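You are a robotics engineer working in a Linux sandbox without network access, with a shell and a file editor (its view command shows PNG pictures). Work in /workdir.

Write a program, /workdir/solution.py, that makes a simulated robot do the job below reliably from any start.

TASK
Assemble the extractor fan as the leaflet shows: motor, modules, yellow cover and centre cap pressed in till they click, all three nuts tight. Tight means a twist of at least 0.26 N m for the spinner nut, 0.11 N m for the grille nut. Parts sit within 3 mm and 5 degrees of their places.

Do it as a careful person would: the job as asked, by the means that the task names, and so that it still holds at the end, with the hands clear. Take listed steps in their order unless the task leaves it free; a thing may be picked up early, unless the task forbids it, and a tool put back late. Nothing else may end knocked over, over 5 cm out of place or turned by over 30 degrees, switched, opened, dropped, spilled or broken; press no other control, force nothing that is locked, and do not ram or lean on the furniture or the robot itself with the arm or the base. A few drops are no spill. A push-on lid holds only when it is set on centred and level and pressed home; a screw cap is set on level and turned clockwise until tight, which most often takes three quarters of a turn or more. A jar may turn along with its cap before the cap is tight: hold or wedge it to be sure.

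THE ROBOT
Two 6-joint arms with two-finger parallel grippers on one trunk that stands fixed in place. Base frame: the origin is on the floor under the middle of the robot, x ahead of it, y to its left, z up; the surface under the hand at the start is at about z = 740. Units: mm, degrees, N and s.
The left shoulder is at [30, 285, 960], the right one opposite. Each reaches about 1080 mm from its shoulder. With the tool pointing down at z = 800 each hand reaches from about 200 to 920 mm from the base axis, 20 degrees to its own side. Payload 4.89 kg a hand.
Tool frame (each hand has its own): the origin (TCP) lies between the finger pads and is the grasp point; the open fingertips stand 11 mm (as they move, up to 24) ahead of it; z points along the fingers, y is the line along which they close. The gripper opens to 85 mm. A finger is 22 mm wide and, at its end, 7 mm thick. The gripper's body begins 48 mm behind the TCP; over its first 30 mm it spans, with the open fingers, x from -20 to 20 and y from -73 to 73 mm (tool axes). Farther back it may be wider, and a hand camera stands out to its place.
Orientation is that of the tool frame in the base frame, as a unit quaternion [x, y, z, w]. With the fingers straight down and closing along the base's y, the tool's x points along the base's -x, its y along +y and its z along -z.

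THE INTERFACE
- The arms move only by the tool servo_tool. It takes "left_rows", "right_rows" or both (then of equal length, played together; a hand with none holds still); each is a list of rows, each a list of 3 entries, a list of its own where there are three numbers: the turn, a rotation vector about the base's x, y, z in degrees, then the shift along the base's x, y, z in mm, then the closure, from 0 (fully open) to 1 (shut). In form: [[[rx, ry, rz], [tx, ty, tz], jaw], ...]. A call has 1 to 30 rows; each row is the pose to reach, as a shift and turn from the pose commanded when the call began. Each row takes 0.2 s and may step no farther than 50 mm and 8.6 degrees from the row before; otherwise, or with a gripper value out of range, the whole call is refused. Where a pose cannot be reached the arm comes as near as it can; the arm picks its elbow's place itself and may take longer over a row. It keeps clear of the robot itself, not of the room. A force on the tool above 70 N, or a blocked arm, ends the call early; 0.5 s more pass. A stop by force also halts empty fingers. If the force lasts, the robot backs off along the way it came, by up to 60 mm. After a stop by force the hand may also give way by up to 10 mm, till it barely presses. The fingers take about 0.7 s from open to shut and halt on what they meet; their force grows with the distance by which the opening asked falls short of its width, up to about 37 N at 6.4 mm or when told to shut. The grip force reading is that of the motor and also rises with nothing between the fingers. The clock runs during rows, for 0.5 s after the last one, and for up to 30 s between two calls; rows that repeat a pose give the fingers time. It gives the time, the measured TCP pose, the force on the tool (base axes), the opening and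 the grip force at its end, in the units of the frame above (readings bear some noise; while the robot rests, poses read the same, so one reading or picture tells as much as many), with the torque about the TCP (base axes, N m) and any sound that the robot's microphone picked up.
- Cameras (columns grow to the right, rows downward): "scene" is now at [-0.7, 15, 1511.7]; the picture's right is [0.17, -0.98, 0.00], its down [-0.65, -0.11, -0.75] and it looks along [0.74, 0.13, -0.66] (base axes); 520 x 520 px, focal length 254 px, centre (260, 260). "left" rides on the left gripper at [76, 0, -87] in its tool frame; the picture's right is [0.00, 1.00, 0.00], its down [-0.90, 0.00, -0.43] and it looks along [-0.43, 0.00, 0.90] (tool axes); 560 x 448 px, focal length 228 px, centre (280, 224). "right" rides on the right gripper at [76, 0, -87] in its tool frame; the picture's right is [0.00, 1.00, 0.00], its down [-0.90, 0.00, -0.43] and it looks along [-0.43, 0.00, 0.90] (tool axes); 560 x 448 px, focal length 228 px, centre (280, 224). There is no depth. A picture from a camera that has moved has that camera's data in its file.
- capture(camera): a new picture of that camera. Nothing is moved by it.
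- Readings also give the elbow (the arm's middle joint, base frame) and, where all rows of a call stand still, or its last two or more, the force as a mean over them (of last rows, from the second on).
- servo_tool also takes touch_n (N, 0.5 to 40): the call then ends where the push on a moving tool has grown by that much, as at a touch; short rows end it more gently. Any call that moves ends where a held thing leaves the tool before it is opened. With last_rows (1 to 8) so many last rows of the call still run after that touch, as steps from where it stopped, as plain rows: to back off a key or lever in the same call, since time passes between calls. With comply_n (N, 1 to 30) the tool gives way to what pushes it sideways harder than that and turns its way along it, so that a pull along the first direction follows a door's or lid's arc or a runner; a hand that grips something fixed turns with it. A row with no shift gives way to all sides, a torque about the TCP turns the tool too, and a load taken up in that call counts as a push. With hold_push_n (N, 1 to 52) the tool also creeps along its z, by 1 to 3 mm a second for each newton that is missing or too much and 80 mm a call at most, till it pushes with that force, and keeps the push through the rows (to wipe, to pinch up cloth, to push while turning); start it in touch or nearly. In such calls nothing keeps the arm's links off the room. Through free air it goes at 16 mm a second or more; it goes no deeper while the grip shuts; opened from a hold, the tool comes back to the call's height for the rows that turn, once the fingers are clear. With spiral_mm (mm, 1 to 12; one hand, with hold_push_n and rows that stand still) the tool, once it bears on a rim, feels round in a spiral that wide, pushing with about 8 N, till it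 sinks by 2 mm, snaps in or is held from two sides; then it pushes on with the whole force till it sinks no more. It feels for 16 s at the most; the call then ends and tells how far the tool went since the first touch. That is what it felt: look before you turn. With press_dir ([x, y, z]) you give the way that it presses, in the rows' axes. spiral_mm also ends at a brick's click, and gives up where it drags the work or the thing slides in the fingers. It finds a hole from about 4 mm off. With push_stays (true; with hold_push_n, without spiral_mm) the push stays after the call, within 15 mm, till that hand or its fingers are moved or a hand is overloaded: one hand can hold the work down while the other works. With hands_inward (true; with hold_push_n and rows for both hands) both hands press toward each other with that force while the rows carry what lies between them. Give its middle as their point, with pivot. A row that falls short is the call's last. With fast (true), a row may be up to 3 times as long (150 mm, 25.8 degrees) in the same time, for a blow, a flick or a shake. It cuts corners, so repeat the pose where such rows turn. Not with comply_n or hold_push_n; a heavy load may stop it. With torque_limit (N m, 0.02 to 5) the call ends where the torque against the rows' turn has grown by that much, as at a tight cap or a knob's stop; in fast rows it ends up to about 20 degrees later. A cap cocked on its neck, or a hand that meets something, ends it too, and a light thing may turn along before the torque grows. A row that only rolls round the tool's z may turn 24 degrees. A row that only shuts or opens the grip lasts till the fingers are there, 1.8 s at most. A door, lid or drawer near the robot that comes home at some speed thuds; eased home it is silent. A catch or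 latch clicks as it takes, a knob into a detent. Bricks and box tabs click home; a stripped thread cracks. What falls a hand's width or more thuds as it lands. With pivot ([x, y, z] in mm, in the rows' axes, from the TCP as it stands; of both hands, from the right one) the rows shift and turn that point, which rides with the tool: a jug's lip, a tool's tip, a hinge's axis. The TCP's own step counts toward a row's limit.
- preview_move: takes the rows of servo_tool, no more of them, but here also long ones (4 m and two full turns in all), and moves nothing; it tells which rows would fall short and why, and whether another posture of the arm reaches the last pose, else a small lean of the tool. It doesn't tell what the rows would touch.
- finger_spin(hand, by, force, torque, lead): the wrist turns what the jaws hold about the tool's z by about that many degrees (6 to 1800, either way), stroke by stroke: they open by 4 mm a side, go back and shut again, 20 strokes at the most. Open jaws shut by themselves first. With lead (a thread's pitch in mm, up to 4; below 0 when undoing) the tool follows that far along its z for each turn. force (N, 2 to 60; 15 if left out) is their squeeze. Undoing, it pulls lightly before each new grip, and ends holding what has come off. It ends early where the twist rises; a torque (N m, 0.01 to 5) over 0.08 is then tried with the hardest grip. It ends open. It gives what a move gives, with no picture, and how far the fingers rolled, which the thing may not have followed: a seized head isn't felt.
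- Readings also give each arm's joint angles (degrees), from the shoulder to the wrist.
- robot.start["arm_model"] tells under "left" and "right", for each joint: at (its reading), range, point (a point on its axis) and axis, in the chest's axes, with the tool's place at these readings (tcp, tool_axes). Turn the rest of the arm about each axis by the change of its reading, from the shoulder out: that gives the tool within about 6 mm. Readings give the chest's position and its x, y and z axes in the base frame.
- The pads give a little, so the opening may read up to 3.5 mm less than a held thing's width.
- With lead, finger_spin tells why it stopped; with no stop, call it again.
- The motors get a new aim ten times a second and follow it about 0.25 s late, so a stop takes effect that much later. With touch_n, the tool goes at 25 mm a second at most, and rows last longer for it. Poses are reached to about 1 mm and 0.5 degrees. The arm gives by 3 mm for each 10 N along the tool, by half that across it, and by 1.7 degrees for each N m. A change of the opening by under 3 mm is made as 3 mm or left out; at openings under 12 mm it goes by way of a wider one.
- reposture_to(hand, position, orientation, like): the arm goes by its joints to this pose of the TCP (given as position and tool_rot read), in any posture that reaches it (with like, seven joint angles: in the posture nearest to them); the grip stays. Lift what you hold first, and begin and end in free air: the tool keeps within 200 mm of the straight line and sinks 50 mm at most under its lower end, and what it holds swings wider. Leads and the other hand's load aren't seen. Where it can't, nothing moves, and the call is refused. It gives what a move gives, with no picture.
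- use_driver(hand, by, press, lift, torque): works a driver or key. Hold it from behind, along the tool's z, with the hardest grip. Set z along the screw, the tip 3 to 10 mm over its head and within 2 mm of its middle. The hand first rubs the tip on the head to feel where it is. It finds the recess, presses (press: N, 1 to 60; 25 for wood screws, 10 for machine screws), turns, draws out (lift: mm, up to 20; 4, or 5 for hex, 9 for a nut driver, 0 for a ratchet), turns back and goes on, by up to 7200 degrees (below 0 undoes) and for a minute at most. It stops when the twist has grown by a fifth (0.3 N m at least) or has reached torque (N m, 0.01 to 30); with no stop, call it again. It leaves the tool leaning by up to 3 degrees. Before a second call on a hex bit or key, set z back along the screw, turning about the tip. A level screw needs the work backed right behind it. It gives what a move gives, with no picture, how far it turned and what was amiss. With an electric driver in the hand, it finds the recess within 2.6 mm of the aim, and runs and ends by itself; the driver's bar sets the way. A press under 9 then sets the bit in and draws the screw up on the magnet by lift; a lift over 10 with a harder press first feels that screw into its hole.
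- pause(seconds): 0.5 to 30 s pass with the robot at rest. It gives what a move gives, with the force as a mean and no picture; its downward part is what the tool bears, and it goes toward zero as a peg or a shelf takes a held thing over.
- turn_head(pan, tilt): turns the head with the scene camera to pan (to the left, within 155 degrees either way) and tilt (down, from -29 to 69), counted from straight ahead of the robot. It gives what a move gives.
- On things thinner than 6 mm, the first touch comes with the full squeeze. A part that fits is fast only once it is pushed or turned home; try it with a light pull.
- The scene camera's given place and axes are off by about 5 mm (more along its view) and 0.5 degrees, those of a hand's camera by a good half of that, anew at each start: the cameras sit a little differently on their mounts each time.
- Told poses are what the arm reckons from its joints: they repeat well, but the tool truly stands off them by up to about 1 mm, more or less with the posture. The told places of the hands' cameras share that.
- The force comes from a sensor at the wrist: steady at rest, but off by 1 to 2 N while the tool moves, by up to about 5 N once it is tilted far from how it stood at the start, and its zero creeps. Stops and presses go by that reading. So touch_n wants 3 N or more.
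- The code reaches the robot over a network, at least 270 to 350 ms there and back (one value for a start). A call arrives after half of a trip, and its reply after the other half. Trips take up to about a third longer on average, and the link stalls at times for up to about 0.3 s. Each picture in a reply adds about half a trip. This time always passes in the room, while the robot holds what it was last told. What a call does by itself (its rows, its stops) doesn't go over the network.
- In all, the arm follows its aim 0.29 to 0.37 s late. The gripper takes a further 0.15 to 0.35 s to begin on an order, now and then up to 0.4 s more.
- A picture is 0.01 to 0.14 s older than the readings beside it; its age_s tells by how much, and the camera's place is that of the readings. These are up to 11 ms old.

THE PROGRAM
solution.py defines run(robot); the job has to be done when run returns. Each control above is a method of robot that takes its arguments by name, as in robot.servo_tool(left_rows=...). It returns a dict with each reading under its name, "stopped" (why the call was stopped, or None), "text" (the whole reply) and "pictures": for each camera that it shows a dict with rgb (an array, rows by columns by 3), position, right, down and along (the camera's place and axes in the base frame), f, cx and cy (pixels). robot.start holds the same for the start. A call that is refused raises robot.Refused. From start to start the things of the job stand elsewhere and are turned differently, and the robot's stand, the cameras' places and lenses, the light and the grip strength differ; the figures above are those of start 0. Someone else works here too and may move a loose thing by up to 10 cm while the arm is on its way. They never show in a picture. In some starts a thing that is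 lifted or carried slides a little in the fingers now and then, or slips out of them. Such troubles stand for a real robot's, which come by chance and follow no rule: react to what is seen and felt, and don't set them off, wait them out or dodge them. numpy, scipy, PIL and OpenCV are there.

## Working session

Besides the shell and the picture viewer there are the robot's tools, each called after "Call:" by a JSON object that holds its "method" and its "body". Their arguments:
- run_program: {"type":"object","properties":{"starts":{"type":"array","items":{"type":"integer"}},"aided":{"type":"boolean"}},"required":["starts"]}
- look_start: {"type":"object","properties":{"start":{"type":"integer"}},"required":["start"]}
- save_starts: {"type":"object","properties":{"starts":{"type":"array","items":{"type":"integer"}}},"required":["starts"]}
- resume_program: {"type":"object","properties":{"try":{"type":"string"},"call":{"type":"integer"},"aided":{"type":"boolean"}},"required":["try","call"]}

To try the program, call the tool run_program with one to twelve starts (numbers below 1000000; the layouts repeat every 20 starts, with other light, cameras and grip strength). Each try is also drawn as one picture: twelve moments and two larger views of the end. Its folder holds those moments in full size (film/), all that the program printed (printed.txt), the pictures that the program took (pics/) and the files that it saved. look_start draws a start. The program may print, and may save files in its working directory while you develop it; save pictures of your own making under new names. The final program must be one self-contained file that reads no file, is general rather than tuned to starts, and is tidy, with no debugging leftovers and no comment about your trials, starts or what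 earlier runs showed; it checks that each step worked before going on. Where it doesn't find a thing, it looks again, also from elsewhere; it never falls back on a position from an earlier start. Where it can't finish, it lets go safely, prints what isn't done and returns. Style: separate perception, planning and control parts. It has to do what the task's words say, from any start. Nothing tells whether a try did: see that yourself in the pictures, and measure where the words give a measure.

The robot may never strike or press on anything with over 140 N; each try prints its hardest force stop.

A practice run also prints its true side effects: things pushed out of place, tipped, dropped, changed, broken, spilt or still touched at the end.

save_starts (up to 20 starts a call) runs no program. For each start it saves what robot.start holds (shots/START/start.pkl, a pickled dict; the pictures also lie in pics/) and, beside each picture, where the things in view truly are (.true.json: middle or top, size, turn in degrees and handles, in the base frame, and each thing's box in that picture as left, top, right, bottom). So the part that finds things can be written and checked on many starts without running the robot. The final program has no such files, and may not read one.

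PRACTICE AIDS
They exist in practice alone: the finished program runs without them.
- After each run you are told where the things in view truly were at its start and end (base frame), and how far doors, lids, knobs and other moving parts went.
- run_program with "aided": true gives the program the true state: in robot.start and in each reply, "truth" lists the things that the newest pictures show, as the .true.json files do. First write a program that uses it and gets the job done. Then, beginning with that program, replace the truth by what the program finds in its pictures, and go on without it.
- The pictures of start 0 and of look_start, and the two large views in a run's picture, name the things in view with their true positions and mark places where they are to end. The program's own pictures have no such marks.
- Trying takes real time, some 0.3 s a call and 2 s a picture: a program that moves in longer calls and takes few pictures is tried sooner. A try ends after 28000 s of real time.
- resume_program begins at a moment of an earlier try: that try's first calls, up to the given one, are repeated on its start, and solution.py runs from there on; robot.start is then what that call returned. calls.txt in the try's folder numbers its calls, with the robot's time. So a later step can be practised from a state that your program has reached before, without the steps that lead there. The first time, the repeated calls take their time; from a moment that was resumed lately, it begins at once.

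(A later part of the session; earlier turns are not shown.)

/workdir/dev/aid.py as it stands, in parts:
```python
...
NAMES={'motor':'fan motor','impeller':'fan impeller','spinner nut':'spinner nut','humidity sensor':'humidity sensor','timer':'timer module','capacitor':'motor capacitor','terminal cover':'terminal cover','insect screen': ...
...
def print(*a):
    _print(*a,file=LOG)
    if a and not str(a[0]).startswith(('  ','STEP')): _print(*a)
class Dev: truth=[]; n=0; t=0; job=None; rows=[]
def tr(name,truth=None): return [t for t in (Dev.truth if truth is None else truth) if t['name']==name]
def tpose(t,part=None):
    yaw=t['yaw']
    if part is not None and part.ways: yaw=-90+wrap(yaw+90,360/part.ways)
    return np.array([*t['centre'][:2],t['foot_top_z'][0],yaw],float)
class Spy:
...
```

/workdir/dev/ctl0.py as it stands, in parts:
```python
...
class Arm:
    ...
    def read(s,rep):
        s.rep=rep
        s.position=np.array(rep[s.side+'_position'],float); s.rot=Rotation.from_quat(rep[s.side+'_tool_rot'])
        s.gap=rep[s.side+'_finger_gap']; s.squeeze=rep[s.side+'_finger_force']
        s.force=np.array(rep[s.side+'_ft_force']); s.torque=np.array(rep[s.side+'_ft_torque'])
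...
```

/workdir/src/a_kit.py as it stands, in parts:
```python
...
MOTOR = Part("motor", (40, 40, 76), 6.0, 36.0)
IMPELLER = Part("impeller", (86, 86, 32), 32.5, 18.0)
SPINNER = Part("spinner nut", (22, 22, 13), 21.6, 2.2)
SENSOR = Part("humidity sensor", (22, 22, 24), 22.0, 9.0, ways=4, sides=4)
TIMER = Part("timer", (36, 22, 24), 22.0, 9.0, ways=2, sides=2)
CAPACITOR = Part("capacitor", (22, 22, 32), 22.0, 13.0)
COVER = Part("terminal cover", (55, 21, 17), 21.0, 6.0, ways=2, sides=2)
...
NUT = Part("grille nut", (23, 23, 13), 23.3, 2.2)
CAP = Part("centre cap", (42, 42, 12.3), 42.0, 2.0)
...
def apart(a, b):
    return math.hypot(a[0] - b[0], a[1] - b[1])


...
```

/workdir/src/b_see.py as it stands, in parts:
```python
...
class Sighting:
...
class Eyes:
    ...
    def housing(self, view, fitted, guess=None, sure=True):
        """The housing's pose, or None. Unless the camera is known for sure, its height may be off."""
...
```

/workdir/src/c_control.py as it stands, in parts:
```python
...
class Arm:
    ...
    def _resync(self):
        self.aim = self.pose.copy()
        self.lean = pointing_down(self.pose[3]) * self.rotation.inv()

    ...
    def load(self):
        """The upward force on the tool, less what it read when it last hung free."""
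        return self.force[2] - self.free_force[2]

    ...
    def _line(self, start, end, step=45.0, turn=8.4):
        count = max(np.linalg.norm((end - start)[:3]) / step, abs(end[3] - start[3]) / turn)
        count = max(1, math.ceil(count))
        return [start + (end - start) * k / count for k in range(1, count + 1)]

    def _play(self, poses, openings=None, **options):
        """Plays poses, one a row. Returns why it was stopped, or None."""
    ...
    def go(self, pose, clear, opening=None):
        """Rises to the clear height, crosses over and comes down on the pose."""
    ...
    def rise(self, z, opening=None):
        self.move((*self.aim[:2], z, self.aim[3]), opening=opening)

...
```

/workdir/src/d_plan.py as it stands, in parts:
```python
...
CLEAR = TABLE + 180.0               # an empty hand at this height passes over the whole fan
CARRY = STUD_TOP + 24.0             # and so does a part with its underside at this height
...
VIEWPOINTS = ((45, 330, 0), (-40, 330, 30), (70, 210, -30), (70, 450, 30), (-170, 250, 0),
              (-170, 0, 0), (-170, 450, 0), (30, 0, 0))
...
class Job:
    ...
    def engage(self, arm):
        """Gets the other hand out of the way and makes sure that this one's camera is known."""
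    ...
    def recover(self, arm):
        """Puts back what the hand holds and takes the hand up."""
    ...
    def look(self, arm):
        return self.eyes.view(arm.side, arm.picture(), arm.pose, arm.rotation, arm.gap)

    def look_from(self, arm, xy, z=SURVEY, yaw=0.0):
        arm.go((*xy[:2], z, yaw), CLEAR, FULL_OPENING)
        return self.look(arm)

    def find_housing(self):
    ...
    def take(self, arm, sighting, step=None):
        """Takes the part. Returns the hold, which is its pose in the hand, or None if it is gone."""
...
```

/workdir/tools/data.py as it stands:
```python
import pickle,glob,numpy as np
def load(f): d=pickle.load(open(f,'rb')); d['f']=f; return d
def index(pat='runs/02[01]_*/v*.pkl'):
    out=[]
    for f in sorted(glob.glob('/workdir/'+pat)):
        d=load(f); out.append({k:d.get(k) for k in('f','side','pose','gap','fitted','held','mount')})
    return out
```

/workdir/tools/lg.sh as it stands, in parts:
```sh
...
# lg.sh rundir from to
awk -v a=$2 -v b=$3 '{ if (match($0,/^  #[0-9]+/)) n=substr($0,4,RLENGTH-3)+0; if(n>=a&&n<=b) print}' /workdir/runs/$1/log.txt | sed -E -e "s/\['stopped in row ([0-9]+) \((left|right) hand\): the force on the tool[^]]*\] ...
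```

View /workdir/tmp/a.png

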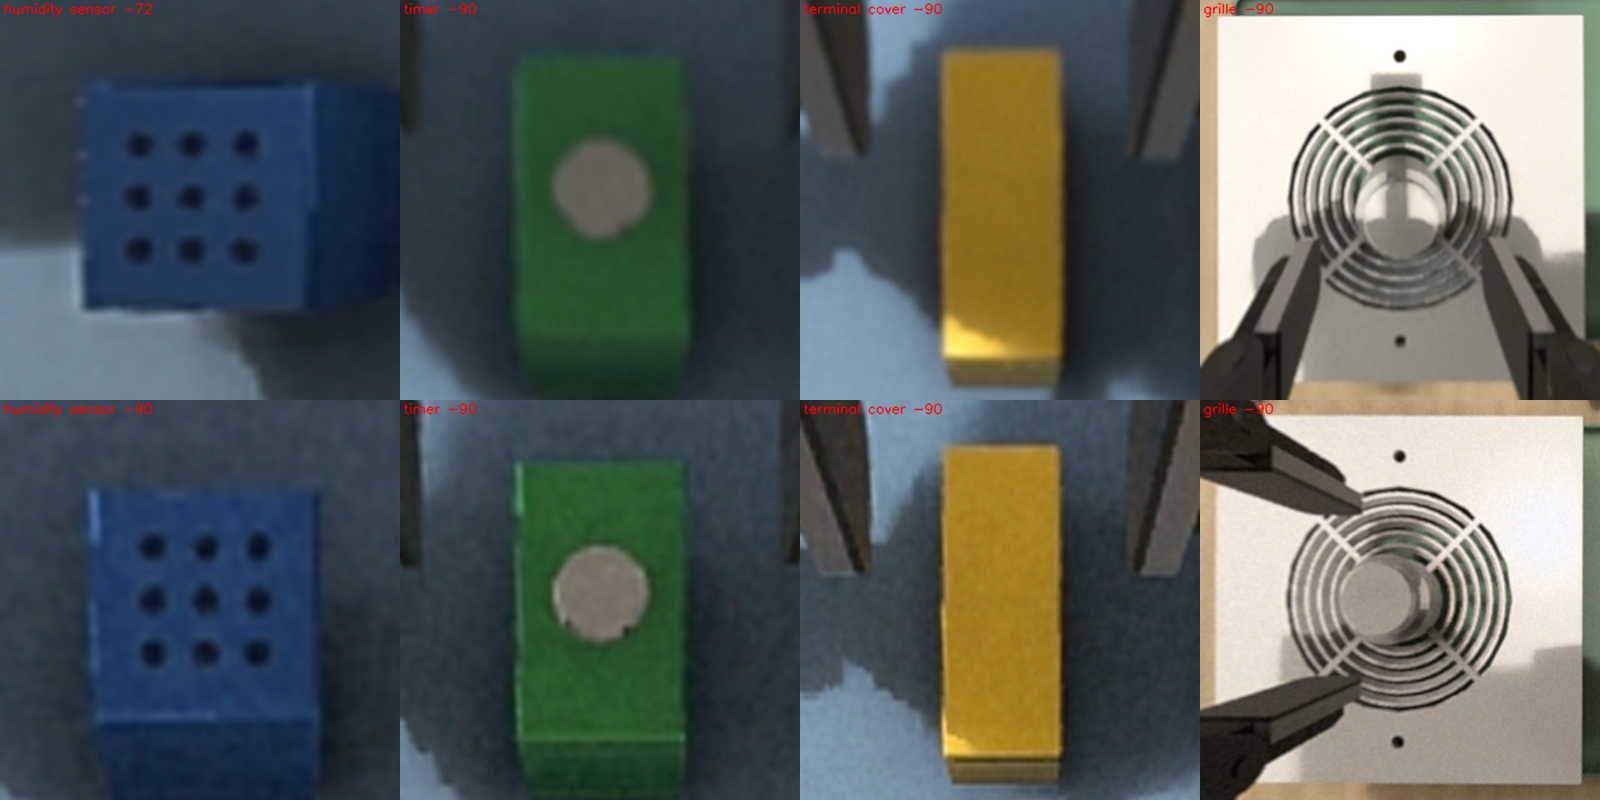

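```bash
cd /workdir && for r in 022_start25 022_start48 022_start40; do echo $r; grep -E "STEP (spinner|humid|grille nut|centre)|torque_limit|n=(9|2) " runs/$r/log.txt | awk '/STEP spinner/{p=1} /STEP humid/{p=0} /STEP grille nut/{p=1} /STEP centre/{p=0} p' | sed -E -e "s/\['stopped in row ([0-9]+) \((left|right) hand\): the torque[^]]*\]/TORQ\1/" -e "s/, /,/g" -e "s/  +/ /g" -e "s/'//g" -e "s/ t=[0-9.]+//" -e "s/p=\[[0-9.-]+,[0-9.-]+,/z=[/" | cut -c1-170; done
```

```text
022_start25
STEP spinner nut call 48
 #56 r n=2 z=[884.6] y=30 F=[0.1,-0.2,0.1] Tz=0.01 g=21.6/40 | nut[712,104,857,-60,0] sing[711,104,740,-90,0]
 #58 r n=9 z=[864.3] y=30 F=[0.4,0.2,1.2] Tz=0.02 g=21.6/39 {touch_n: 4.0} [stopped in row 9 (right hand): the force on the tool changed..far along as the tool got] | nut
 #59 r n=7 z=[864.0] y=-133 F=[-1.5,0.1,0.4] Tz=0.03 g=21.6/40 {torque_limit: 0.1} | nut[712,105,836,137,0] sing[712,105,740,-90,0]
 #61 r n=14 z=[863.7] y=-134 F=[0.4,0.5,1.2] Tz=0.03 g=21.6/39 {torque_limit: 0.1} | nut[712,105,836,169,0] sing[712,105,740,-90,0]
 #63 r n=14 z=[862.4] y=-134 F=[0.1,0.1,0.1] Tz=0.03 g=21.6/39 {torque_limit: 0.1} | nut[712,105,835,-158,0] sing[712,105,740,-90,0]
 #65 r n=14 z=[862.1] y=-134 F=[0.1,0.0,0.0] Tz=0.03 g=21.9/39 {torque_limit: 0.1} | nut[712,105,834,-124,0] sing[712,105,740,-90,0]
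 #67 r n=14 z=[861.2] y=-134 F=[0.3,-0.2,0.1] Tz=0.03 g=21.9/39 {torque_limit: 0.1} | nut[712,105,834,-90,0] sing[712,105,740,-90,0]
 #69 r n=14 z=[860.4] y=-134 F=[-0.4,0.0,-0.2] Tz=0.05 g=21.9/40 {torque_limit: 0.1} | nut[712,105,833,-55,0] sing[712,105,740,-90,0]
 #71 r n=14 z=[859.4] y=-133 F=[-0.2,0.0,0.1] Tz=0.03 g=21.6/40 {torque_limit: 0.1} | nut[712,105,832,-21,0] sing[712,105,740,-90,0]
 #73 r n=14 z=[859.8] y=165 F=[0.6,0.9,0.1] Tz=-0.09 g=21.6/40 {torque_limit: 0.1} TORQ3 | nut[712,105,832,-47,0] sing[712,105,740,-90,0]
 #75 r n=29 z=[858.7] y=136 F=[-0.4,0.1,0.1] Tz=-0.11 g=21.6/40 {torque_limit: 0.3} TORQ9 | nut[712,104,832,-76,0] sing[712,104,740,-90,0]
 #77 r n=15 z=[858.8] y=133 F=[0.3,0.2,-0.3] Tz=-0.16 g=21.6/40 {torque_limit: 0.3} TORQ3 | nut[712,104,832,-78,0] sing[712,104,740,-90,0]
 #78 r n=9 z=[858.7] y=109 F=[-1.1,-0.3,0.0] Tz=0.2 g=21.6/40 | nut[712,105,832,-98,0] sing[712,105,740,-96,0]
 #80 r n=2 z=[920.2] y=109 F=[0.1,0.0,-0.4] Tz=0.0 g=31.6/0 | nut[712,105,832,-99,0] sing[712,105,740,-96,0]
STEP grille nut call 187
 #197 r n=2 z=[880.1] y=-138 F=[-0.6,0.0,-1.0] Tz=0.04 g=23.1/40 {torque_limit: 0.1} | nut[704,32,856,132,0] sing[712,105,740,-96,0]
 #199 r n=14 z=[882.6] y=-138 F=[-0.5,-0.8,2.5] Tz=0.03 g=23.6/39 {torque_limit: 0.1} | nut[704,32,855,165,0] sing[712,105,740,-96,0]
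 #201 r n=14 z=[881.6] y=-138 F=[-0.4,-0.6,-0.5] Tz=0.03 g=23.6/40 {torque_limit: 0.1} | nut[704,32,854,-161,0] sing[712,105,740,-96,0]
 #203 r n=14 z=[880.8] y=-138 F=[-0.6,0.0,-1.0] Tz=0.03 g=24.0/40 {torque_limit: 0.1} | nut[704,32,853,-127,0] sing[712,105,740,-96,0]
 #205 r n=14 z=[880.0] y=-138 F=[-0.6,-0.2,-1.1] Tz=0.03 g=24.0/40 {torque_limit: 0.1} | nut[704,32,853,-93,0] sing[712,105,740,-96,0]
 #207 r n=14 z=[879.7] y=-138 F=[-0.3,-0.3,2.0] Tz=0.02 g=24.0/40 {torque_limit: 0.1} | nut[704,32,852,-59,0] sing[711,104,740,-96,0]
 #209 r n=14 z=[878.4] y=-138 F=[-0.6,0.0,-0.7] Tz=0.03 g=23.6/40 {torque_limit: 0.1} | nut[704,32,851,-25,0] sing[711,104,740,-96,0]
 #211 r n=14 z=[878.2] y=18 F=[-1.1,0.6,-0.9] Tz=-0.07 g=23.1/40 {torque_limit: 0.1} TORQ9 | nut[704,32,851,167,0] sing[711,104,740,-96,0]
 #213 r n=29 z=[878.2] y=3 F=[0.4,-0.2,-0.5] Tz=-0.16 g=23.1/40 {torque_limit: 0.19} TORQ5 | nut[704,32,851,153,0] sing[711,104,740,-96,0]
 #215 r n=15 z=[878.2] y=2 F=[-0.3,-0.3,0.1] Tz=-0.15 g=23.1/40 {torque_limit: 0.19} TORQ3 | nut[704,32,851,152,0] sing[711,104,740,-96,0]
 #216 r n=2 z=[878.2] y=-3 F=[-0.6,-0.7,0.8] Tz=0.27 g=23.1/40 | nut[704,32,851,147,0] sing[711,104,740,-96,0]
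STEP grille nut call 218
 #227 r n=9 z=[882.4] y=-129 F=[-0.3,-0.2,-0.8] Tz=0.03 g=23.1/40 {torque_limit: 0.1} | nut[718,178,855,140,0] sing[711,106,740,-96,0]
 #229 r n=14 z=[882.0] y=-129 F=[0.1,0.1,-0.1] Tz=0.03 g=23.6/40 {torque_limit: 0.1} | nut[718,178,855,174,0] sing[711,105,740,-96,0]
 #231 r n=14 z=[881.0] y=-129 F=[-0.2,0.1,-0.3] Tz=0.02 g=23.6/40 {torque_limit: 0.1} | nut[719,178,854,-152,0] sing[711,105,740,-96,0]
 #233 r n=14 z=[880.8] y=-130 F=[0.6,-0.5,0.0] Tz=0.04 g=24.0/40 {torque_limit: 0.1} | nut[719,178,853,-118,0] sing[711,105,740,-96,0]
 #235 r n=14 z=[879.6] y=-129 F=[-0.3,-0.1,-0.4] Tz=0.03 g=24.0/39 {torque_limit: 0.1} | nut[719,178,852,-84,0] sing[711,105,740,-96,0]
 #237 r n=14 z=[878.8] y=-129 F=[-0.7,0.3,-0.3] Tz=0.03 g=24.0/40 {torque_limit: 0.1} | nut[719,178,852,-50,0] sing[711,105,740,-96,0]
 #239 r n=14 z=[878.5] y=-125 F=[-0.8,-0.1,-0.4] Tz=-0.07 g=23.6/40 {torque_limit: 0.1} TORQ14 | nut[719,178,851,-11,0] sing[711,105,740,-96,0]
 #241 r n=29 z=[878.1] y=-176 F=[0.4,0.2,-0.7] Tz=-0.1 g=23.1/39 {torque_limit: 0.19} TORQ4 | nut[719,178,851,-24,0] sing[711,105,740,-96,0]
 #243 r n=15 z=[877.9] y=-177 F=[0.2,1.3,-0.9] Tz=-0.16 g=23.1/40 {torque_limit: 0.19} TORQ3 | nut[719,178,851,-25,0] sing[711,105,740,-96,0]
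 #244 r n=2 z=[877.9] y=177 F=[-1.9,-1.0,0.5] Tz=0.18 g=23.1/40 | nut[718,178,851,-30,0] sing[711,105,740,-96,0]
022_start48
STEP spinner nut call 38
 #46 r n=2 z=[879.4] y=26 F=[0.0,0.1,0.4] Tz=0.01 g=21.6/29 | nut[517,44,857,-64,0] sing[518,44,740,-154,0]
 #48 r n=9 z=[859.4] y=26 F=[0.5,-0.5,1.5] Tz=0.03 g=21.6/29 {touch_n: 4.0} [stopped in row 9 (right hand): the force on the tool changed..far along as the tool got] | nu
 #49 r n=7 z=[859.1] y=-129 F=[-0.1,-0.1,0.4] Tz=0.03 g=21.6/29 {torque_limit: 0.1} | nut[517,44,836,141,0] sing[517,44,740,-154,0]
 #51 r n=14 z=[863.6] y=-130 F=[0.2,-0.4,0.8] Tz=0.01 g=21.6/29 {torque_limit: 0.1} | nut[517,44,836,173,0] sing[517,44,740,-154,0]
 #53 r n=14 z=[862.3] y=-129 F=[0.5,0.0,-0.1] Tz=0.02 g=21.6/29 {torque_limit: 0.1} | nut[517,44,835,-153,0] sing[517,44,740,-154,0]
 #55 r n=14 z=[861.7] y=-130 F=[0.2,-0.1,0.2] Tz=0.02 g=22.1/29 {torque_limit: 0.1} | nut[517,44,834,-120,0] sing[517,44,740,-154,0]
 #57 r n=14 z=[860.9] y=-130 F=[-0.3,-0.3,0.5] Tz=0.02 g=22.1/29 {torque_limit: 0.1} | nut[517,44,834,-86,0] sing[517,44,740,-154,0]
 #59 r n=14 z=[860.4] y=-130 F=[0.2,-0.5,0.2] Tz=0.02 g=22.1/28 {torque_limit: 0.1} | nut[517,44,833,-52,0] sing[517,44,740,-154,0]
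 #61 r n=14 z=[859.7] y=-130 F=[0.3,-0.1,0.3] Tz=0.03 g=21.6/29 {torque_limit: 0.1} | nut[517,44,832,-18,0] sing[517,44,740,-154,0]
 #63 r n=14 z=[859.7] y=157 F=[-0.5,-0.7,0.0] Tz=-0.13 g=21.6/29 {torque_limit: 0.1} TORQ4 | nut[517,44,832,-54,0] sing[517,44,740,-154,0]
 #65 r n=29 z=[858.7] y=128 F=[-0.5,0.0,-0.1] Tz=-0.12 g=21.6/29 {torque_limit: 0.3} TORQ9 | nut[517,44,832,-80,0] sing[517,44,740,-154,0]
 #67 r n=15 z=[858.7] y=124 F=[-0.2,-0.1,0.3] Tz=-0.12 g=21.6/28 {torque_limit: 0.3} TORQ3 | nut[517,44,832,-82,0] sing[517,44,740,-154,0]
 #68 r n=9 z=[858.6] y=100 F=[-0.2,-0.1,0.4] Tz=0.12 g=22.1/29 | nut[517,44,832,-90,0] sing[517,44,740,-154,0]
 #70 r n=2 z=[920.4] y=100 F=[0.1,-0.4,0.4] Tz=-0.01 g=31.9/0 | nut[517,44,832,-90,0] sing[517,44,740,-154,0]
STEP grille nut call 173
 #183 r n=14 z=[881.2] y=-129 F=[0.7,-0.3,-0.1] Tz=0.0 g=23.2/30 {torque_limit: 0.1} | nut[452,12,855,142,0] sing[517,44,740,-154,0]
 #185 r n=14 z=[881.2] y=-129 F=[0.6,-0.1,0.1] Tz=0.01 g=23.5/29 {torque_limit: 0.1} | nut[452,12,854,175,0] sing[517,44,740,-154,0]
 #187 r n=14 z=[880.6] y=-129 F=[0.7,-0.3,0.0] Tz=0.01 g=23.5/29 {torque_limit: 0.1} | nut[452,12,854,-151,0] sing[517,44,740,-154,0]
 #189 r n=14 z=[879.9] y=-129 F=[0.2,-0.1,0.4] Tz=0.02 g=24.1/29 {torque_limit: 0.1} | nut[452,12,853,-117,0] sing[517,44,740,-154,0]
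 #191 r n=14 z=[879.2] y=-129 F=[0.0,-0.3,0.2] Tz=0.01 g=24.1/29 {torque_limit: 0.1} | nut[452,12,852,-83,0] sing[517,44,740,-154,0]
 #193 r n=14 z=[878.6] y=-129 F=[0.2,0.0,0.1] Tz=0.02 g=24.1/28 {torque_limit: 0.1} | nut[452,12,851,-49,0] sing[517,44,740,-154,0]
 #195 r n=14 z=[878.2] y=-22 F=[0.0,0.3,0.3] Tz=-0.06 g=23.2/28 {torque_limit: 0.1} TORQ11 | nut[452,12,851,98,0] sing[517,44,740,-154,0]
 #197 r n=29 z=[877.9] y=173 F=[-0.1,-0.5,1.4] Tz=-0.16 g=23.2/29 {torque_limit: 0.19} TORQ8 | nut[452,11,851,83,0] sing[517,44,740,-154,0]
 #199 r n=15 z=[877.9] y=168 F=[0.2,-0.1,0.0] Tz=-0.17 g=23.2/29 {torque_limit: 0.19} TORQ3 | nut[452,11,851,79,0] sing[517,44,740,-154,0]
 #200 r n=2 z=[877.9] y=163 F=[0.0,0.0,-0.2] Tz=0.22 g=23.2/29 | nut[452,11,851,75,0] sing[517,44,740,-154,0]
STEP grille nut call 202
 #211 r n=7 z=[882.3] y=-130 F=[0.3,0.2,0.1] Tz=0.03 g=23.2/29 {torque_limit: 0.1} | nut[583,77,855,140,0] sing[517,44,740,-154,0]
 #213 r n=14 z=[881.8] y=-130 F=[0.3,-0.3,-0.1] Tz=0.03 g=23.5/29 {torque_limit: 0.1} | nut[583,76,855,173,0] sing[517,44,740,-154,0]
 #215 r n=14 z=[881.3] y=-130 F=[-0.4,0.1,0.2] Tz=0.0 g=23.5/29 {torque_limit: 0.1} | nut[583,76,854,-153,0] sing[517,44,740,-154,0]
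 #217 r n=14 z=[880.4] y=-130 F=[0.6,0.3,0.0] Tz=0.01 g=24.1/29 {torque_limit: 0.1} | nut[583,76,853,-119,0] sing[517,44,740,-154,0]
 #219 r n=14 z=[879.9] y=-130 F=[0.6,-0.3,0.0] Tz=0.01 g=24.1/29 {torque_limit: 0.1} | nut[583,76,853,-85,0] sing[517,44,740,-154,0]
 #221 r n=14 z=[878.6] y=-130 F=[0.3,-0.2,0.1] Tz=0.01 g=24.1/29 {torque_limit: 0.1} | nut[583,76,852,-51,0] sing[517,44,740,-154,0]
 #223 r n=14 z=[878.1] y=-130 F=[0.2,0.1,0.1] Tz=0.02 g=23.5/29 {torque_limit: 0.1} | nut[583,76,851,-16,0] sing[517,44,740,-154,0]
 #225 r n=14 z=[877.9] y=139 F=[0.7,0.7,0.2] Tz=-0.08 g=23.2/28 {torque_limit: 0.1} TORQ4 | nut[583,76,851,-71,0] sing[517,44,740,-154,0]
 #227 r n=29 z=[877.9] y=127 F=[0.4,-0.2,0.2] Tz=-0.19 g=23.2/29 {torque_limit: 0.19} TORQ5 | nut[583,76,851,-83,0] sing[517,44,740,-154,0]
 #229 r n=15 z=[878.0] y=126 F=[-0.1,0.3,0.7] Tz=-0.17 g=23.2/29 {torque_limit: 0.19} TORQ3 | nut[583,76,851,-84,0] sing[517,44,740,-154,0]
 #230 r n=2 z=[878.0] y=121 F=[-0.4,0.4,0.0] Tz=0.22 g=23.2/29 | nut[583,76,851,-88,0] sing[517,44,740,-154,0]
022_start40
STEP spinner nut call 51
 #52 l n=9 z=[990.2] y=-0 F=[0.8,0.4,-0.4] Tz=0.0 g=85.1/0 | nut[672,-290,744,-87,0] sing[581,124,740,-38,0]
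 #60 r n=2 z=[882.7] y=37 F=[0.0,-0.1,-0.2] Tz=0.01 g=22.0/32 | nut[582,124,856,-65,0] sing[581,124,740,-38,0]
 #62 r n=9 z=[866.2] y=37 F=[0.2,0.3,0.2] Tz=-0.02 g=22.0/32 {touch_n: 4.0} [stopped in row 9 (right hand): the force on the tool changed..far along as the tool got] | nu
 #64 r n=2 z=[863.3] y=37 F=[0.0,0.3,0.8] Tz=0.0 g=22.0/32 {touch_n: 6.0} [stopped in row 2 (right hand): the force on the tool changed..far along as the tool got] | nut[
 #65 r n=7 z=[863.0] y=-127 F=[-0.2,-0.4,-0.3] Tz=0.03 g=22.0/32 {torque_limit: 0.1} | nut[581,125,837,131,0] sing[581,125,740,-38,0]
 #67 r n=14 z=[862.8] y=-127 F=[-0.1,0.3,-0.3] Tz=0.02 g=21.7/32 {torque_limit: 0.1} | nut[581,125,836,165,0] sing[581,125,740,-38,0]
 #69 r n=14 z=[862.4] y=-127 F=[-1.1,0.6,0.2] Tz=0.0 g=21.7/32 {torque_limit: 0.1} | nut[581,125,835,-161,0] sing[581,125,740,-38,0]
 #71 r n=14 z=[861.8] y=-127 F=[0.1,0.0,0.1] Tz=0.02 g=21.7/32 {torque_limit: 0.1} | nut[581,125,834,-126,0] sing[581,125,740,-38,0]
 #73 r n=14 z=[861.3] y=-127 F=[-0.4,0.0,0.1] Tz=0.03 g=21.7/31 {torque_limit: 0.1} | nut[581,125,834,-93,0] sing[581,125,740,-38,0]
 #75 r n=14 z=[860.5] y=-127 F=[-0.5,-0.1,-0.2] Tz=0.05 g=21.7/32 {torque_limit: 0.1} | nut[581,125,833,-59,0] sing[581,125,740,-38,0]
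 #77 r n=14 z=[859.8] y=-127 F=[-0.8,0.2,0.1] Tz=0.02 g=22.0/32 {torque_limit: 0.1} | nut[581,124,832,-26,0] sing[581,124,740,-38,0]
 #79 r n=14 z=[859.8] y=112 F=[-0.3,-0.1,-0.1] Tz=-0.08 g=21.7/32 {torque_limit: 0.1} TORQ6 | nut[581,124,832,-106,0] sing[581,124,740,-38,0]
 #81 r n=29 z=[858.7] y=66 F=[0.0,-0.4,-0.1] Tz=-0.09 g=21.7/32 {torque_limit: 0.3} TORQ13 | nut[581,124,832,-142,0] sing[581,124,740,-38,0]
 #83 r n=15 z=[858.7] y=64 F=[0.0,-0.3,-0.1] Tz=-0.09 g=21.7/32 {torque_limit: 0.3} TORQ3 | nut[581,124,832,-145,0] sing[581,124,740,-38,0]
 #84 r n=9 z=[858.7] y=39 F=[0.1,-0.4,-0.1] Tz=0.16 g=22.0/32 | nut[581,124,832,-158,0] sing[581,124,740,-38,0]
 #86 r n=2 z=[919.7] y=39 F=[0.3,0.1,-0.6] Tz=0.01 g=31.9/0 | nut[581,124,832,-158,0] sing[581,124,740,-38,0]
STEP grille nut call 190
 #201 r n=2 z=[882.9] y=-38 F=[0.1,0.0,0.6] Tz=0.03 g=23.2/31 {touch_n: 6.0} [stopped in row 2 (right hand): the force on the tool changed..far along as the tool got] | n
 #202 r n=4 z=[882.7] y=-132 F=[-0.1,-0.2,-0.2] Tz=0.04 g=23.2/31 {torque_limit: 0.1} | nut[638,78,856,139,0] sing[581,123,740,-38,0]
 #204 r n=14 z=[882.2] y=-133 F=[0.4,-0.1,-0.1] Tz=0.03 g=23.6/32 {torque_limit: 0.1} | nut[638,78,855,172,0] sing[581,124,740,-38,0]
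 #206 r n=14 z=[881.4] y=-132 F=[-0.5,-0.3,0.2] Tz=0.03 g=23.6/32 {torque_limit: 0.1} | nut[638,79,854,-154,0] sing[581,124,740,-38,0]
 #208 r n=14 z=[880.9] y=-132 F=[-0.2,0.0,-0.2] Tz=0.03 g=23.9/31 {torque_limit: 0.1} | nut[638,79,853,-120,0] sing[581,124,740,-38,0]
 #210 r n=14 z=[880.1] y=-132 F=[0.1,0.1,0.0] Tz=0.02 g=23.9/32 {torque_limit: 0.1} | nut[638,79,853,-86,0] sing[581,124,740,-38,0]
 #212 r n=14 z=[878.8] y=-132 F=[1.3,-0.7,0.0] Tz=0.01 g=23.9/32 {torque_limit: 0.1} | nut[638,79,852,-52,0] sing[581,124,740,-38,0]
 #214 r n=14 z=[878.7] y=-132 F=[-0.1,-0.5,0.7] Tz=0.0 g=23.6/32 {torque_limit: 0.1} | nut[638,79,851,-17,0] sing[581,124,740,-38,0]
 #216 r n=14 z=[878.3] y=75 F=[0.4,-0.2,0.4] Tz=-0.07 g=23.2/32 {torque_limit: 0.1} TORQ7 | nut[638,79,851,-135,0] sing[581,124,740,-38,0]
 #218 r n=29 z=[878.3] y=64 F=[-0.5,-0.1,1.6] Tz=-0.14 g=23.2/32 {torque_limit: 0.19} TORQ4 | nut[638,79,851,-146,0] sing[581,124,740,-38,0]
 #220 r n=15 z=[878.3] y=63 F=[-0.4,-0.2,1.5] Tz=-0.13 g=23.2/32 {torque_limit: 0.19} TORQ3 | nut[638,79,851,-147,0] sing[581,124,740,-38,0]
 #221 r n=2 z=[878.3] y=57 F=[-0.6,-0.3,3.1] Tz=0.24 g=23.2/32 | nut[638,79,851,-152,0] sing[581,124,740,-38,0]
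STEP grille nut call 223
 #232 r n=12 z=[881.4] y=-122 F=[0.3,0.4,-0.2] Tz=0.05 g=23.2/32 {torque_limit: 0.1} | nut[524,169,855,150,0] sing[582,123,740,-38,0]
 #234 r n=14 z=[881.3] y=-122 F=[0.0,0.2,0.1] Tz=0.02 g=23.6/32 {torque_limit: 0.1} | nut[524,169,854,-177,0] sing[582,123,740,-38,0]
 #236 r n=14 z=[881.0] y=-122 F=[0.2,0.0,0.1] Tz=0.02 g=23.6/31 {torque_limit: 0.1} | nut[524,169,854,-144,0] sing[582,124,740,-38,0]
 #238 r n=14 z=[879.8] y=-122 F=[-0.4,0.1,0.1] Tz=0.03 g=23.9/32 {torque_limit: 0.1} | nut[524,169,853,-110,0] sing[582,124,740,-38,0]
 #240 r n=14 z=[879.2] y=-122 F=[-0.1,0.2,0.0] Tz=0.03 g=23.9/32 {torque_limit: 0.1} | nut[524,169,852,-76,0] sing[582,124,740,-38,0]
 #242 r n=14 z=[878.8] y=-122 F=[0.2,0.3,0.1] Tz=0.03 g=23.9/31 {torque_limit: 0.1} | nut[524,169,852,-42,0] sing[581,124,740,-38,0]
 #244 r n=14 z=[878.2] y=-71 F=[-0.2,0.4,0.0] Tz=-0.07 g=23.2/32 {torque_limit: 0.1} TORQ14 | nut[524,169,851,48,0] sing[582,124,740,-38,0]
 #246 r n=29 z=[878.1] y=-175 F=[-0.1,0.0,1.1] Tz=-0.13 g=23.2/31 {torque_limit: 0.19} TORQ6 | nut[524,169,851,34,0] sing[582,123,740,-38,0]
 #248 r n=15 z=[878.1] y=-176 F=[0.0,-0.9,1.4] Tz=-0.17 g=23.2/32 {torque_limit: 0.19} TORQ3 | nut[524,169,851,34,0] sing[582,123,740,-38,0]
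 #249 r n=2 z=[878.1] y=178 F=[-0.2,0.7,0.1] Tz=0.18 g=23.2/32 | nut[524,169,851,29,0] sing[582,123,740,-38,0]
```

```bash
cd /workdir && grep -l "slipped out" runs/*/printed.txt runs/*/log.txt 2>/dev/null; for f in $(grep -l "left the tool\|slipped out" runs/02[012]*/printed.txt runs/02[12]*/log.txt); do echo == $f; grep -n -B3 -A1 "slipped out" $f | sed -E -e "s/, /,/g" | cut -c1-330; done; ./py - <<'EOF'
from pv import *
d=load('/workdir/runs/022_start25/v003.pkl')
for t in d['truth'][:4]: print(t)
EOF
```

```text
runs/020_start20/printed.txt
runs/020_start31/printed.txt
runs/021_start21/printed.txt
runs/022_start25/printed.txt
runs/020_start20/log.txt
runs/020_start31/log.txt
runs/021_start21/log.txt
runs/022_start25/log.txt
== runs/020_start20/printed.txt
217-  #191 t=511.4 r n=8 p=[546.7,-290.4,770.2] y=0 F=[-0.3,-0.3,-0.5] Tz=0.01 g=39.2/0 {'touch_n': 5.0}  |  nut[547,-290,744,-87,0] sing[581,125,740,-38,0]
218-  #192 t=513.3 r n=1 p=[546.7,-290.4,770.4] y=0 F=[-0.5,-0.6,-0.3] Tz=0.01 g=23.2/35   |  nut[547,-291,744,-88,1] sing[581,125,740,-38,0]
219-  #193 t=516.4 r n=21 p=[538.5,-120.4,914.3] y=52 F=[-0.9,-0.6,-0.8] Tz=0.0 g=0.0/25  ['heard: thud','stopped in row 11 (right hand): the held thing left the tool..e is now the measured one'] |  nut[640,-285,744,2,180] sing[581,125,740,-38,0]
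220:Trying the grille nut again: the grille nut slipped out of the fingers.
221-  #194 t=517.6 r n=1 p=[538.4,-120.4,919.5] y=52 F=[-0.2,-0.7,-0.7] Tz=0.0 g=0.0/25   |  nut[640,-285,744,2,180] sing[581,125,740,-38,0]
== runs/020_start31/printed.txt
165-  #151 t=390.6 l n=9 p=[535.2,136.9,773.1] y=91 F=[-0.7,0.8,1.2] Tz=0.0 g=38.0/0 {'touch_n': 5.0}  | dule[535,137,740,-89,0] sing[774,135,740,94,0]
166-  #152 t=392.6 l n=1 p=[535.1,136.9,773.1] y=91 F=[-0.5,0.6,1.6] Tz=0.0 g=22.0/29   | dule[535,137,740,-89,0] sing[774,135,740,94,0]
167-  #153 t=395.0 l n=26 p=[581.2,129.0,920.6] y=65 F=[-1.1,0.2,0.6] Tz=-0.01 g=0.0/23  ['heard: thud','stopped in row 8 (left hand): the held thing left the tool; ..e is now the measured one'] | dule[552,133,740,-99,0] sing[774,135,740,94,0]
168:Trying the timer again: the timer slipped out of the fingers.
169-  #154 t=398.0 l n=9 p=[429.7,429.7,989.7] y=-0 F=[-0.4,0.0,0.4] Tz=-0.01 g=85.1/0   | dule[552,133,740,-99,0] sing[774,135,740,94,0]
== runs/021_start21/printed.txt
1:Trying the grille nut again: the grille nut slipped out of the fingers.
2-The fan is assembled.
== runs/022_start25/printed.txt
1:Trying the motor again: the motor slipped out of the fingers.
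2-The fan is assembled.
== runs/021_start21/log.txt
198-  #171 t=405.9 r n=8 p=[643.9,-255.2,771.2] y=0 F=[0.6,-0.3,-0.5] Tz=0.0 g=39.6/0 {'touch_n': 5.0}  |  nut[644,-255,744,-88,0] sing[668,61,740,5,0]
199-  #172 t=407.6 r n=1 p=[643.9,-255.2,771.4] y=0 F=[0.3,-0.1,-0.5] Tz=0.01 g=23.1/44   |  nut[644,-255,744,-88,0] sing[668,61,740,5,0]
200-  #173 t=409.6 r n=12 p=[656.7,-212.7,915.9] y=1 F=[0.5,0.2,0.4] Tz=-0.01 g=0.0/31  ['heard: thud','stopped in row 6 (right hand): the held thing left the tool;..e is now the measured one'] |  nut[695,-300,744,52,0] sing[668,61,740,5,0]
201:Trying the grille nut again: the grille nut slipped out of the fingers.
202-  #174 t=411.9 r n=7 p=[646.9,-330.1,803.8] y=0 F=[0.6,0.1,-0.3] Tz=-0.01 g=38.9/0   |  nut[646,-331,744,-88,0] sing[668,61,740,5,0]
== runs/022_start25/log.txt
23-  #18 look right motor
24-  EYES hold 0.7s ('axis',0,'hold',[-0.2,0.0,-60.8,1.5],'seen-hold',[0.6,0.0,0.0,0.0],'true-hold',[-0.5,-0.2,0.0,0.0])
25-  #19 t=69.5 r n=15 p=[837.6,-312.4,948.7] y=2 F=[0.3,-0.4,0.1] Tz=0.0 g=0.0/32  ['stopped in row 5 (right hand): the held thing left the tool;..e is now the measured one'] | otor[848,-345,744,-90,0] sing[711,104,740,-90,0]
26:Trying the motor again: the motor slipped out of the fingers.
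27-  #20 t=71.2 r n=4 p=[781.0,-225.8,974.5] y=-0 F=[0.1,-0.4,-0.6] Tz=0.01 g=85.2/0   | otor[848,-345,744,-90,0] sing[711,104,740,-90,0]
{'name': 'fan housing', 'centre': [711.0, 104.0, 802.0], 'size': [220.0, 200.0, 124.0], 'yaw': -90.0, 'tilt': 0, 'foot_top_z': [740.0, 864.0]}
{'name': 'fan impeller', 'centre': [835.0, -189.0, 760.0], 'size': [85.0, 87.0, 32.0], 'yaw': -90.0, 'tilt': 0, 'foot_top_z': [744.0, 776.0]}
{'name': 'motor capacitor', 'centre': [713.0, -321.0, 760.0], 'size': [22.0, 22.0, 32.0], 'yaw': -90.0, 'tilt': 0, 'foot_top_z': [744.0, 776.0]}
{'name': 'insect screen', 'centre': [660.0, 370.0, 753.0], 'size': [99.0, 99.0, 19.0], 'yaw': -90.0, 'tilt': 0, 'foot_top_z': [744.0, 763.0]}
```

```bash
cd /workdir && cat > dev/drop.py <<'EOF'
def run(robot):
    job=Dev.job=Job(Spy(robot)); rng=np.random.default_rng(int(robot.start['right_position'][0]*10))
    job.find_housing(); arm=job.engage(job.right)
    def survey():
        T={}
        for a,b,y in VIEWPOINTS[:2]+VIEWPOINTS[4:5]:
            v=job.look_from(arm,job.housing[:2]+(a,-b),yaw=y)
            for t in v.truth:
                if not any(k[0]==t['name'] and apart(k[1:],t['centre'])<5 for k in T): T[(t['name'],*t['centre'][:2])]=t
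        return list(T.values())
    T=survey(); parts=[MOTOR,IMPELLER,SPINNER,SENSOR,TIMER,CAPACITOR,COVER,NUT,NUT,CAP]
    todo=[]
    for part in dict.fromkeys(parts):
        todo+=[Sighting(part,tpose(t,part),1.) for t in tr(NAMES[part.name],T)]
    job.sightings=list(todo)
    for i in rng.permutation(len(todo)):
        s=todo[i]; part=s.part
        try:
            hold=job.take(arm,s)
            if hold is None: print('DROP skip',part.name); arm.rise(CLEAR); continue
            top=np.array([*arm.aim[:2],CARRY-hold[2],arm.aim[3]]); up=arm._line(arm.aim,top)
            d=job.housing[:2]-top[:2]; on=arm._line(top,top+[*(d/np.hypot(*d)*130),0,20])
            k=int(rng.integers(1,len(up)+1)); poses=up+on; arm.held=None
            arm._play(poses,[0.]*k+[part.width+14]*(len(poses)-k))
            arm._resync(); v=job.look_from(arm,s.pose,CLEAR+30)
            t=sorted(tr(NAMES[part.name],v.truth),key=lambda t:apart(t['centre'],s.pose))
            print('DROP',part.name,k,len(up),[(round(apart(x['centre'],s.pose)),x['tilt'],x['foot_top_z'][0]) for x in t])
        except Setback as e:
            print('DROP setback',part.name,e); job.recover(arm)
    T=survey()
    for part in dict.fromkeys(parts):
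        for t in tr(NAMES[part.name],T):
            if t['tilt']>5 or t['foot_top_z'][0]>745:
                print('LIE',t)
                if t['foot_top_z'][0]<735 or apart(t['centre'],job.housing)<170 or t['centre'][0]>job.housing[0]+200: continue
                for y in (0,100,-100):
                    z=max(t['foot_top_z'][1]+47,850 if any(apart(m['centre'],t['centre'])<120 for m in tr('fan motor',T)) else 0)
                    try: arm.go((*t['centre'][:2],z,y),CLEAR if y==0 else z,45.); job.look(arm)
                    except Setback: pass
    arm.rise(CLEAR)
EOF
cat > tools/build.sh <<'EOF'
#!/bin/bash
cd /workdir
case "$1" in
 log) cat src/a_kit.py src/b_see.py src/c_control.py src/d_plan.py dev/aid.py $2;;
 *) cat src/a_kit.py src/b_see.py src/c_control.py src/d_plan.py;;
esac > solution.py
python3 -c "import ast;ast.parse(open('solution.py').read())"; wc -l solution.py
EOF
tools/build.sh log dev/drop.py
```

```text
1401 solution.py
```

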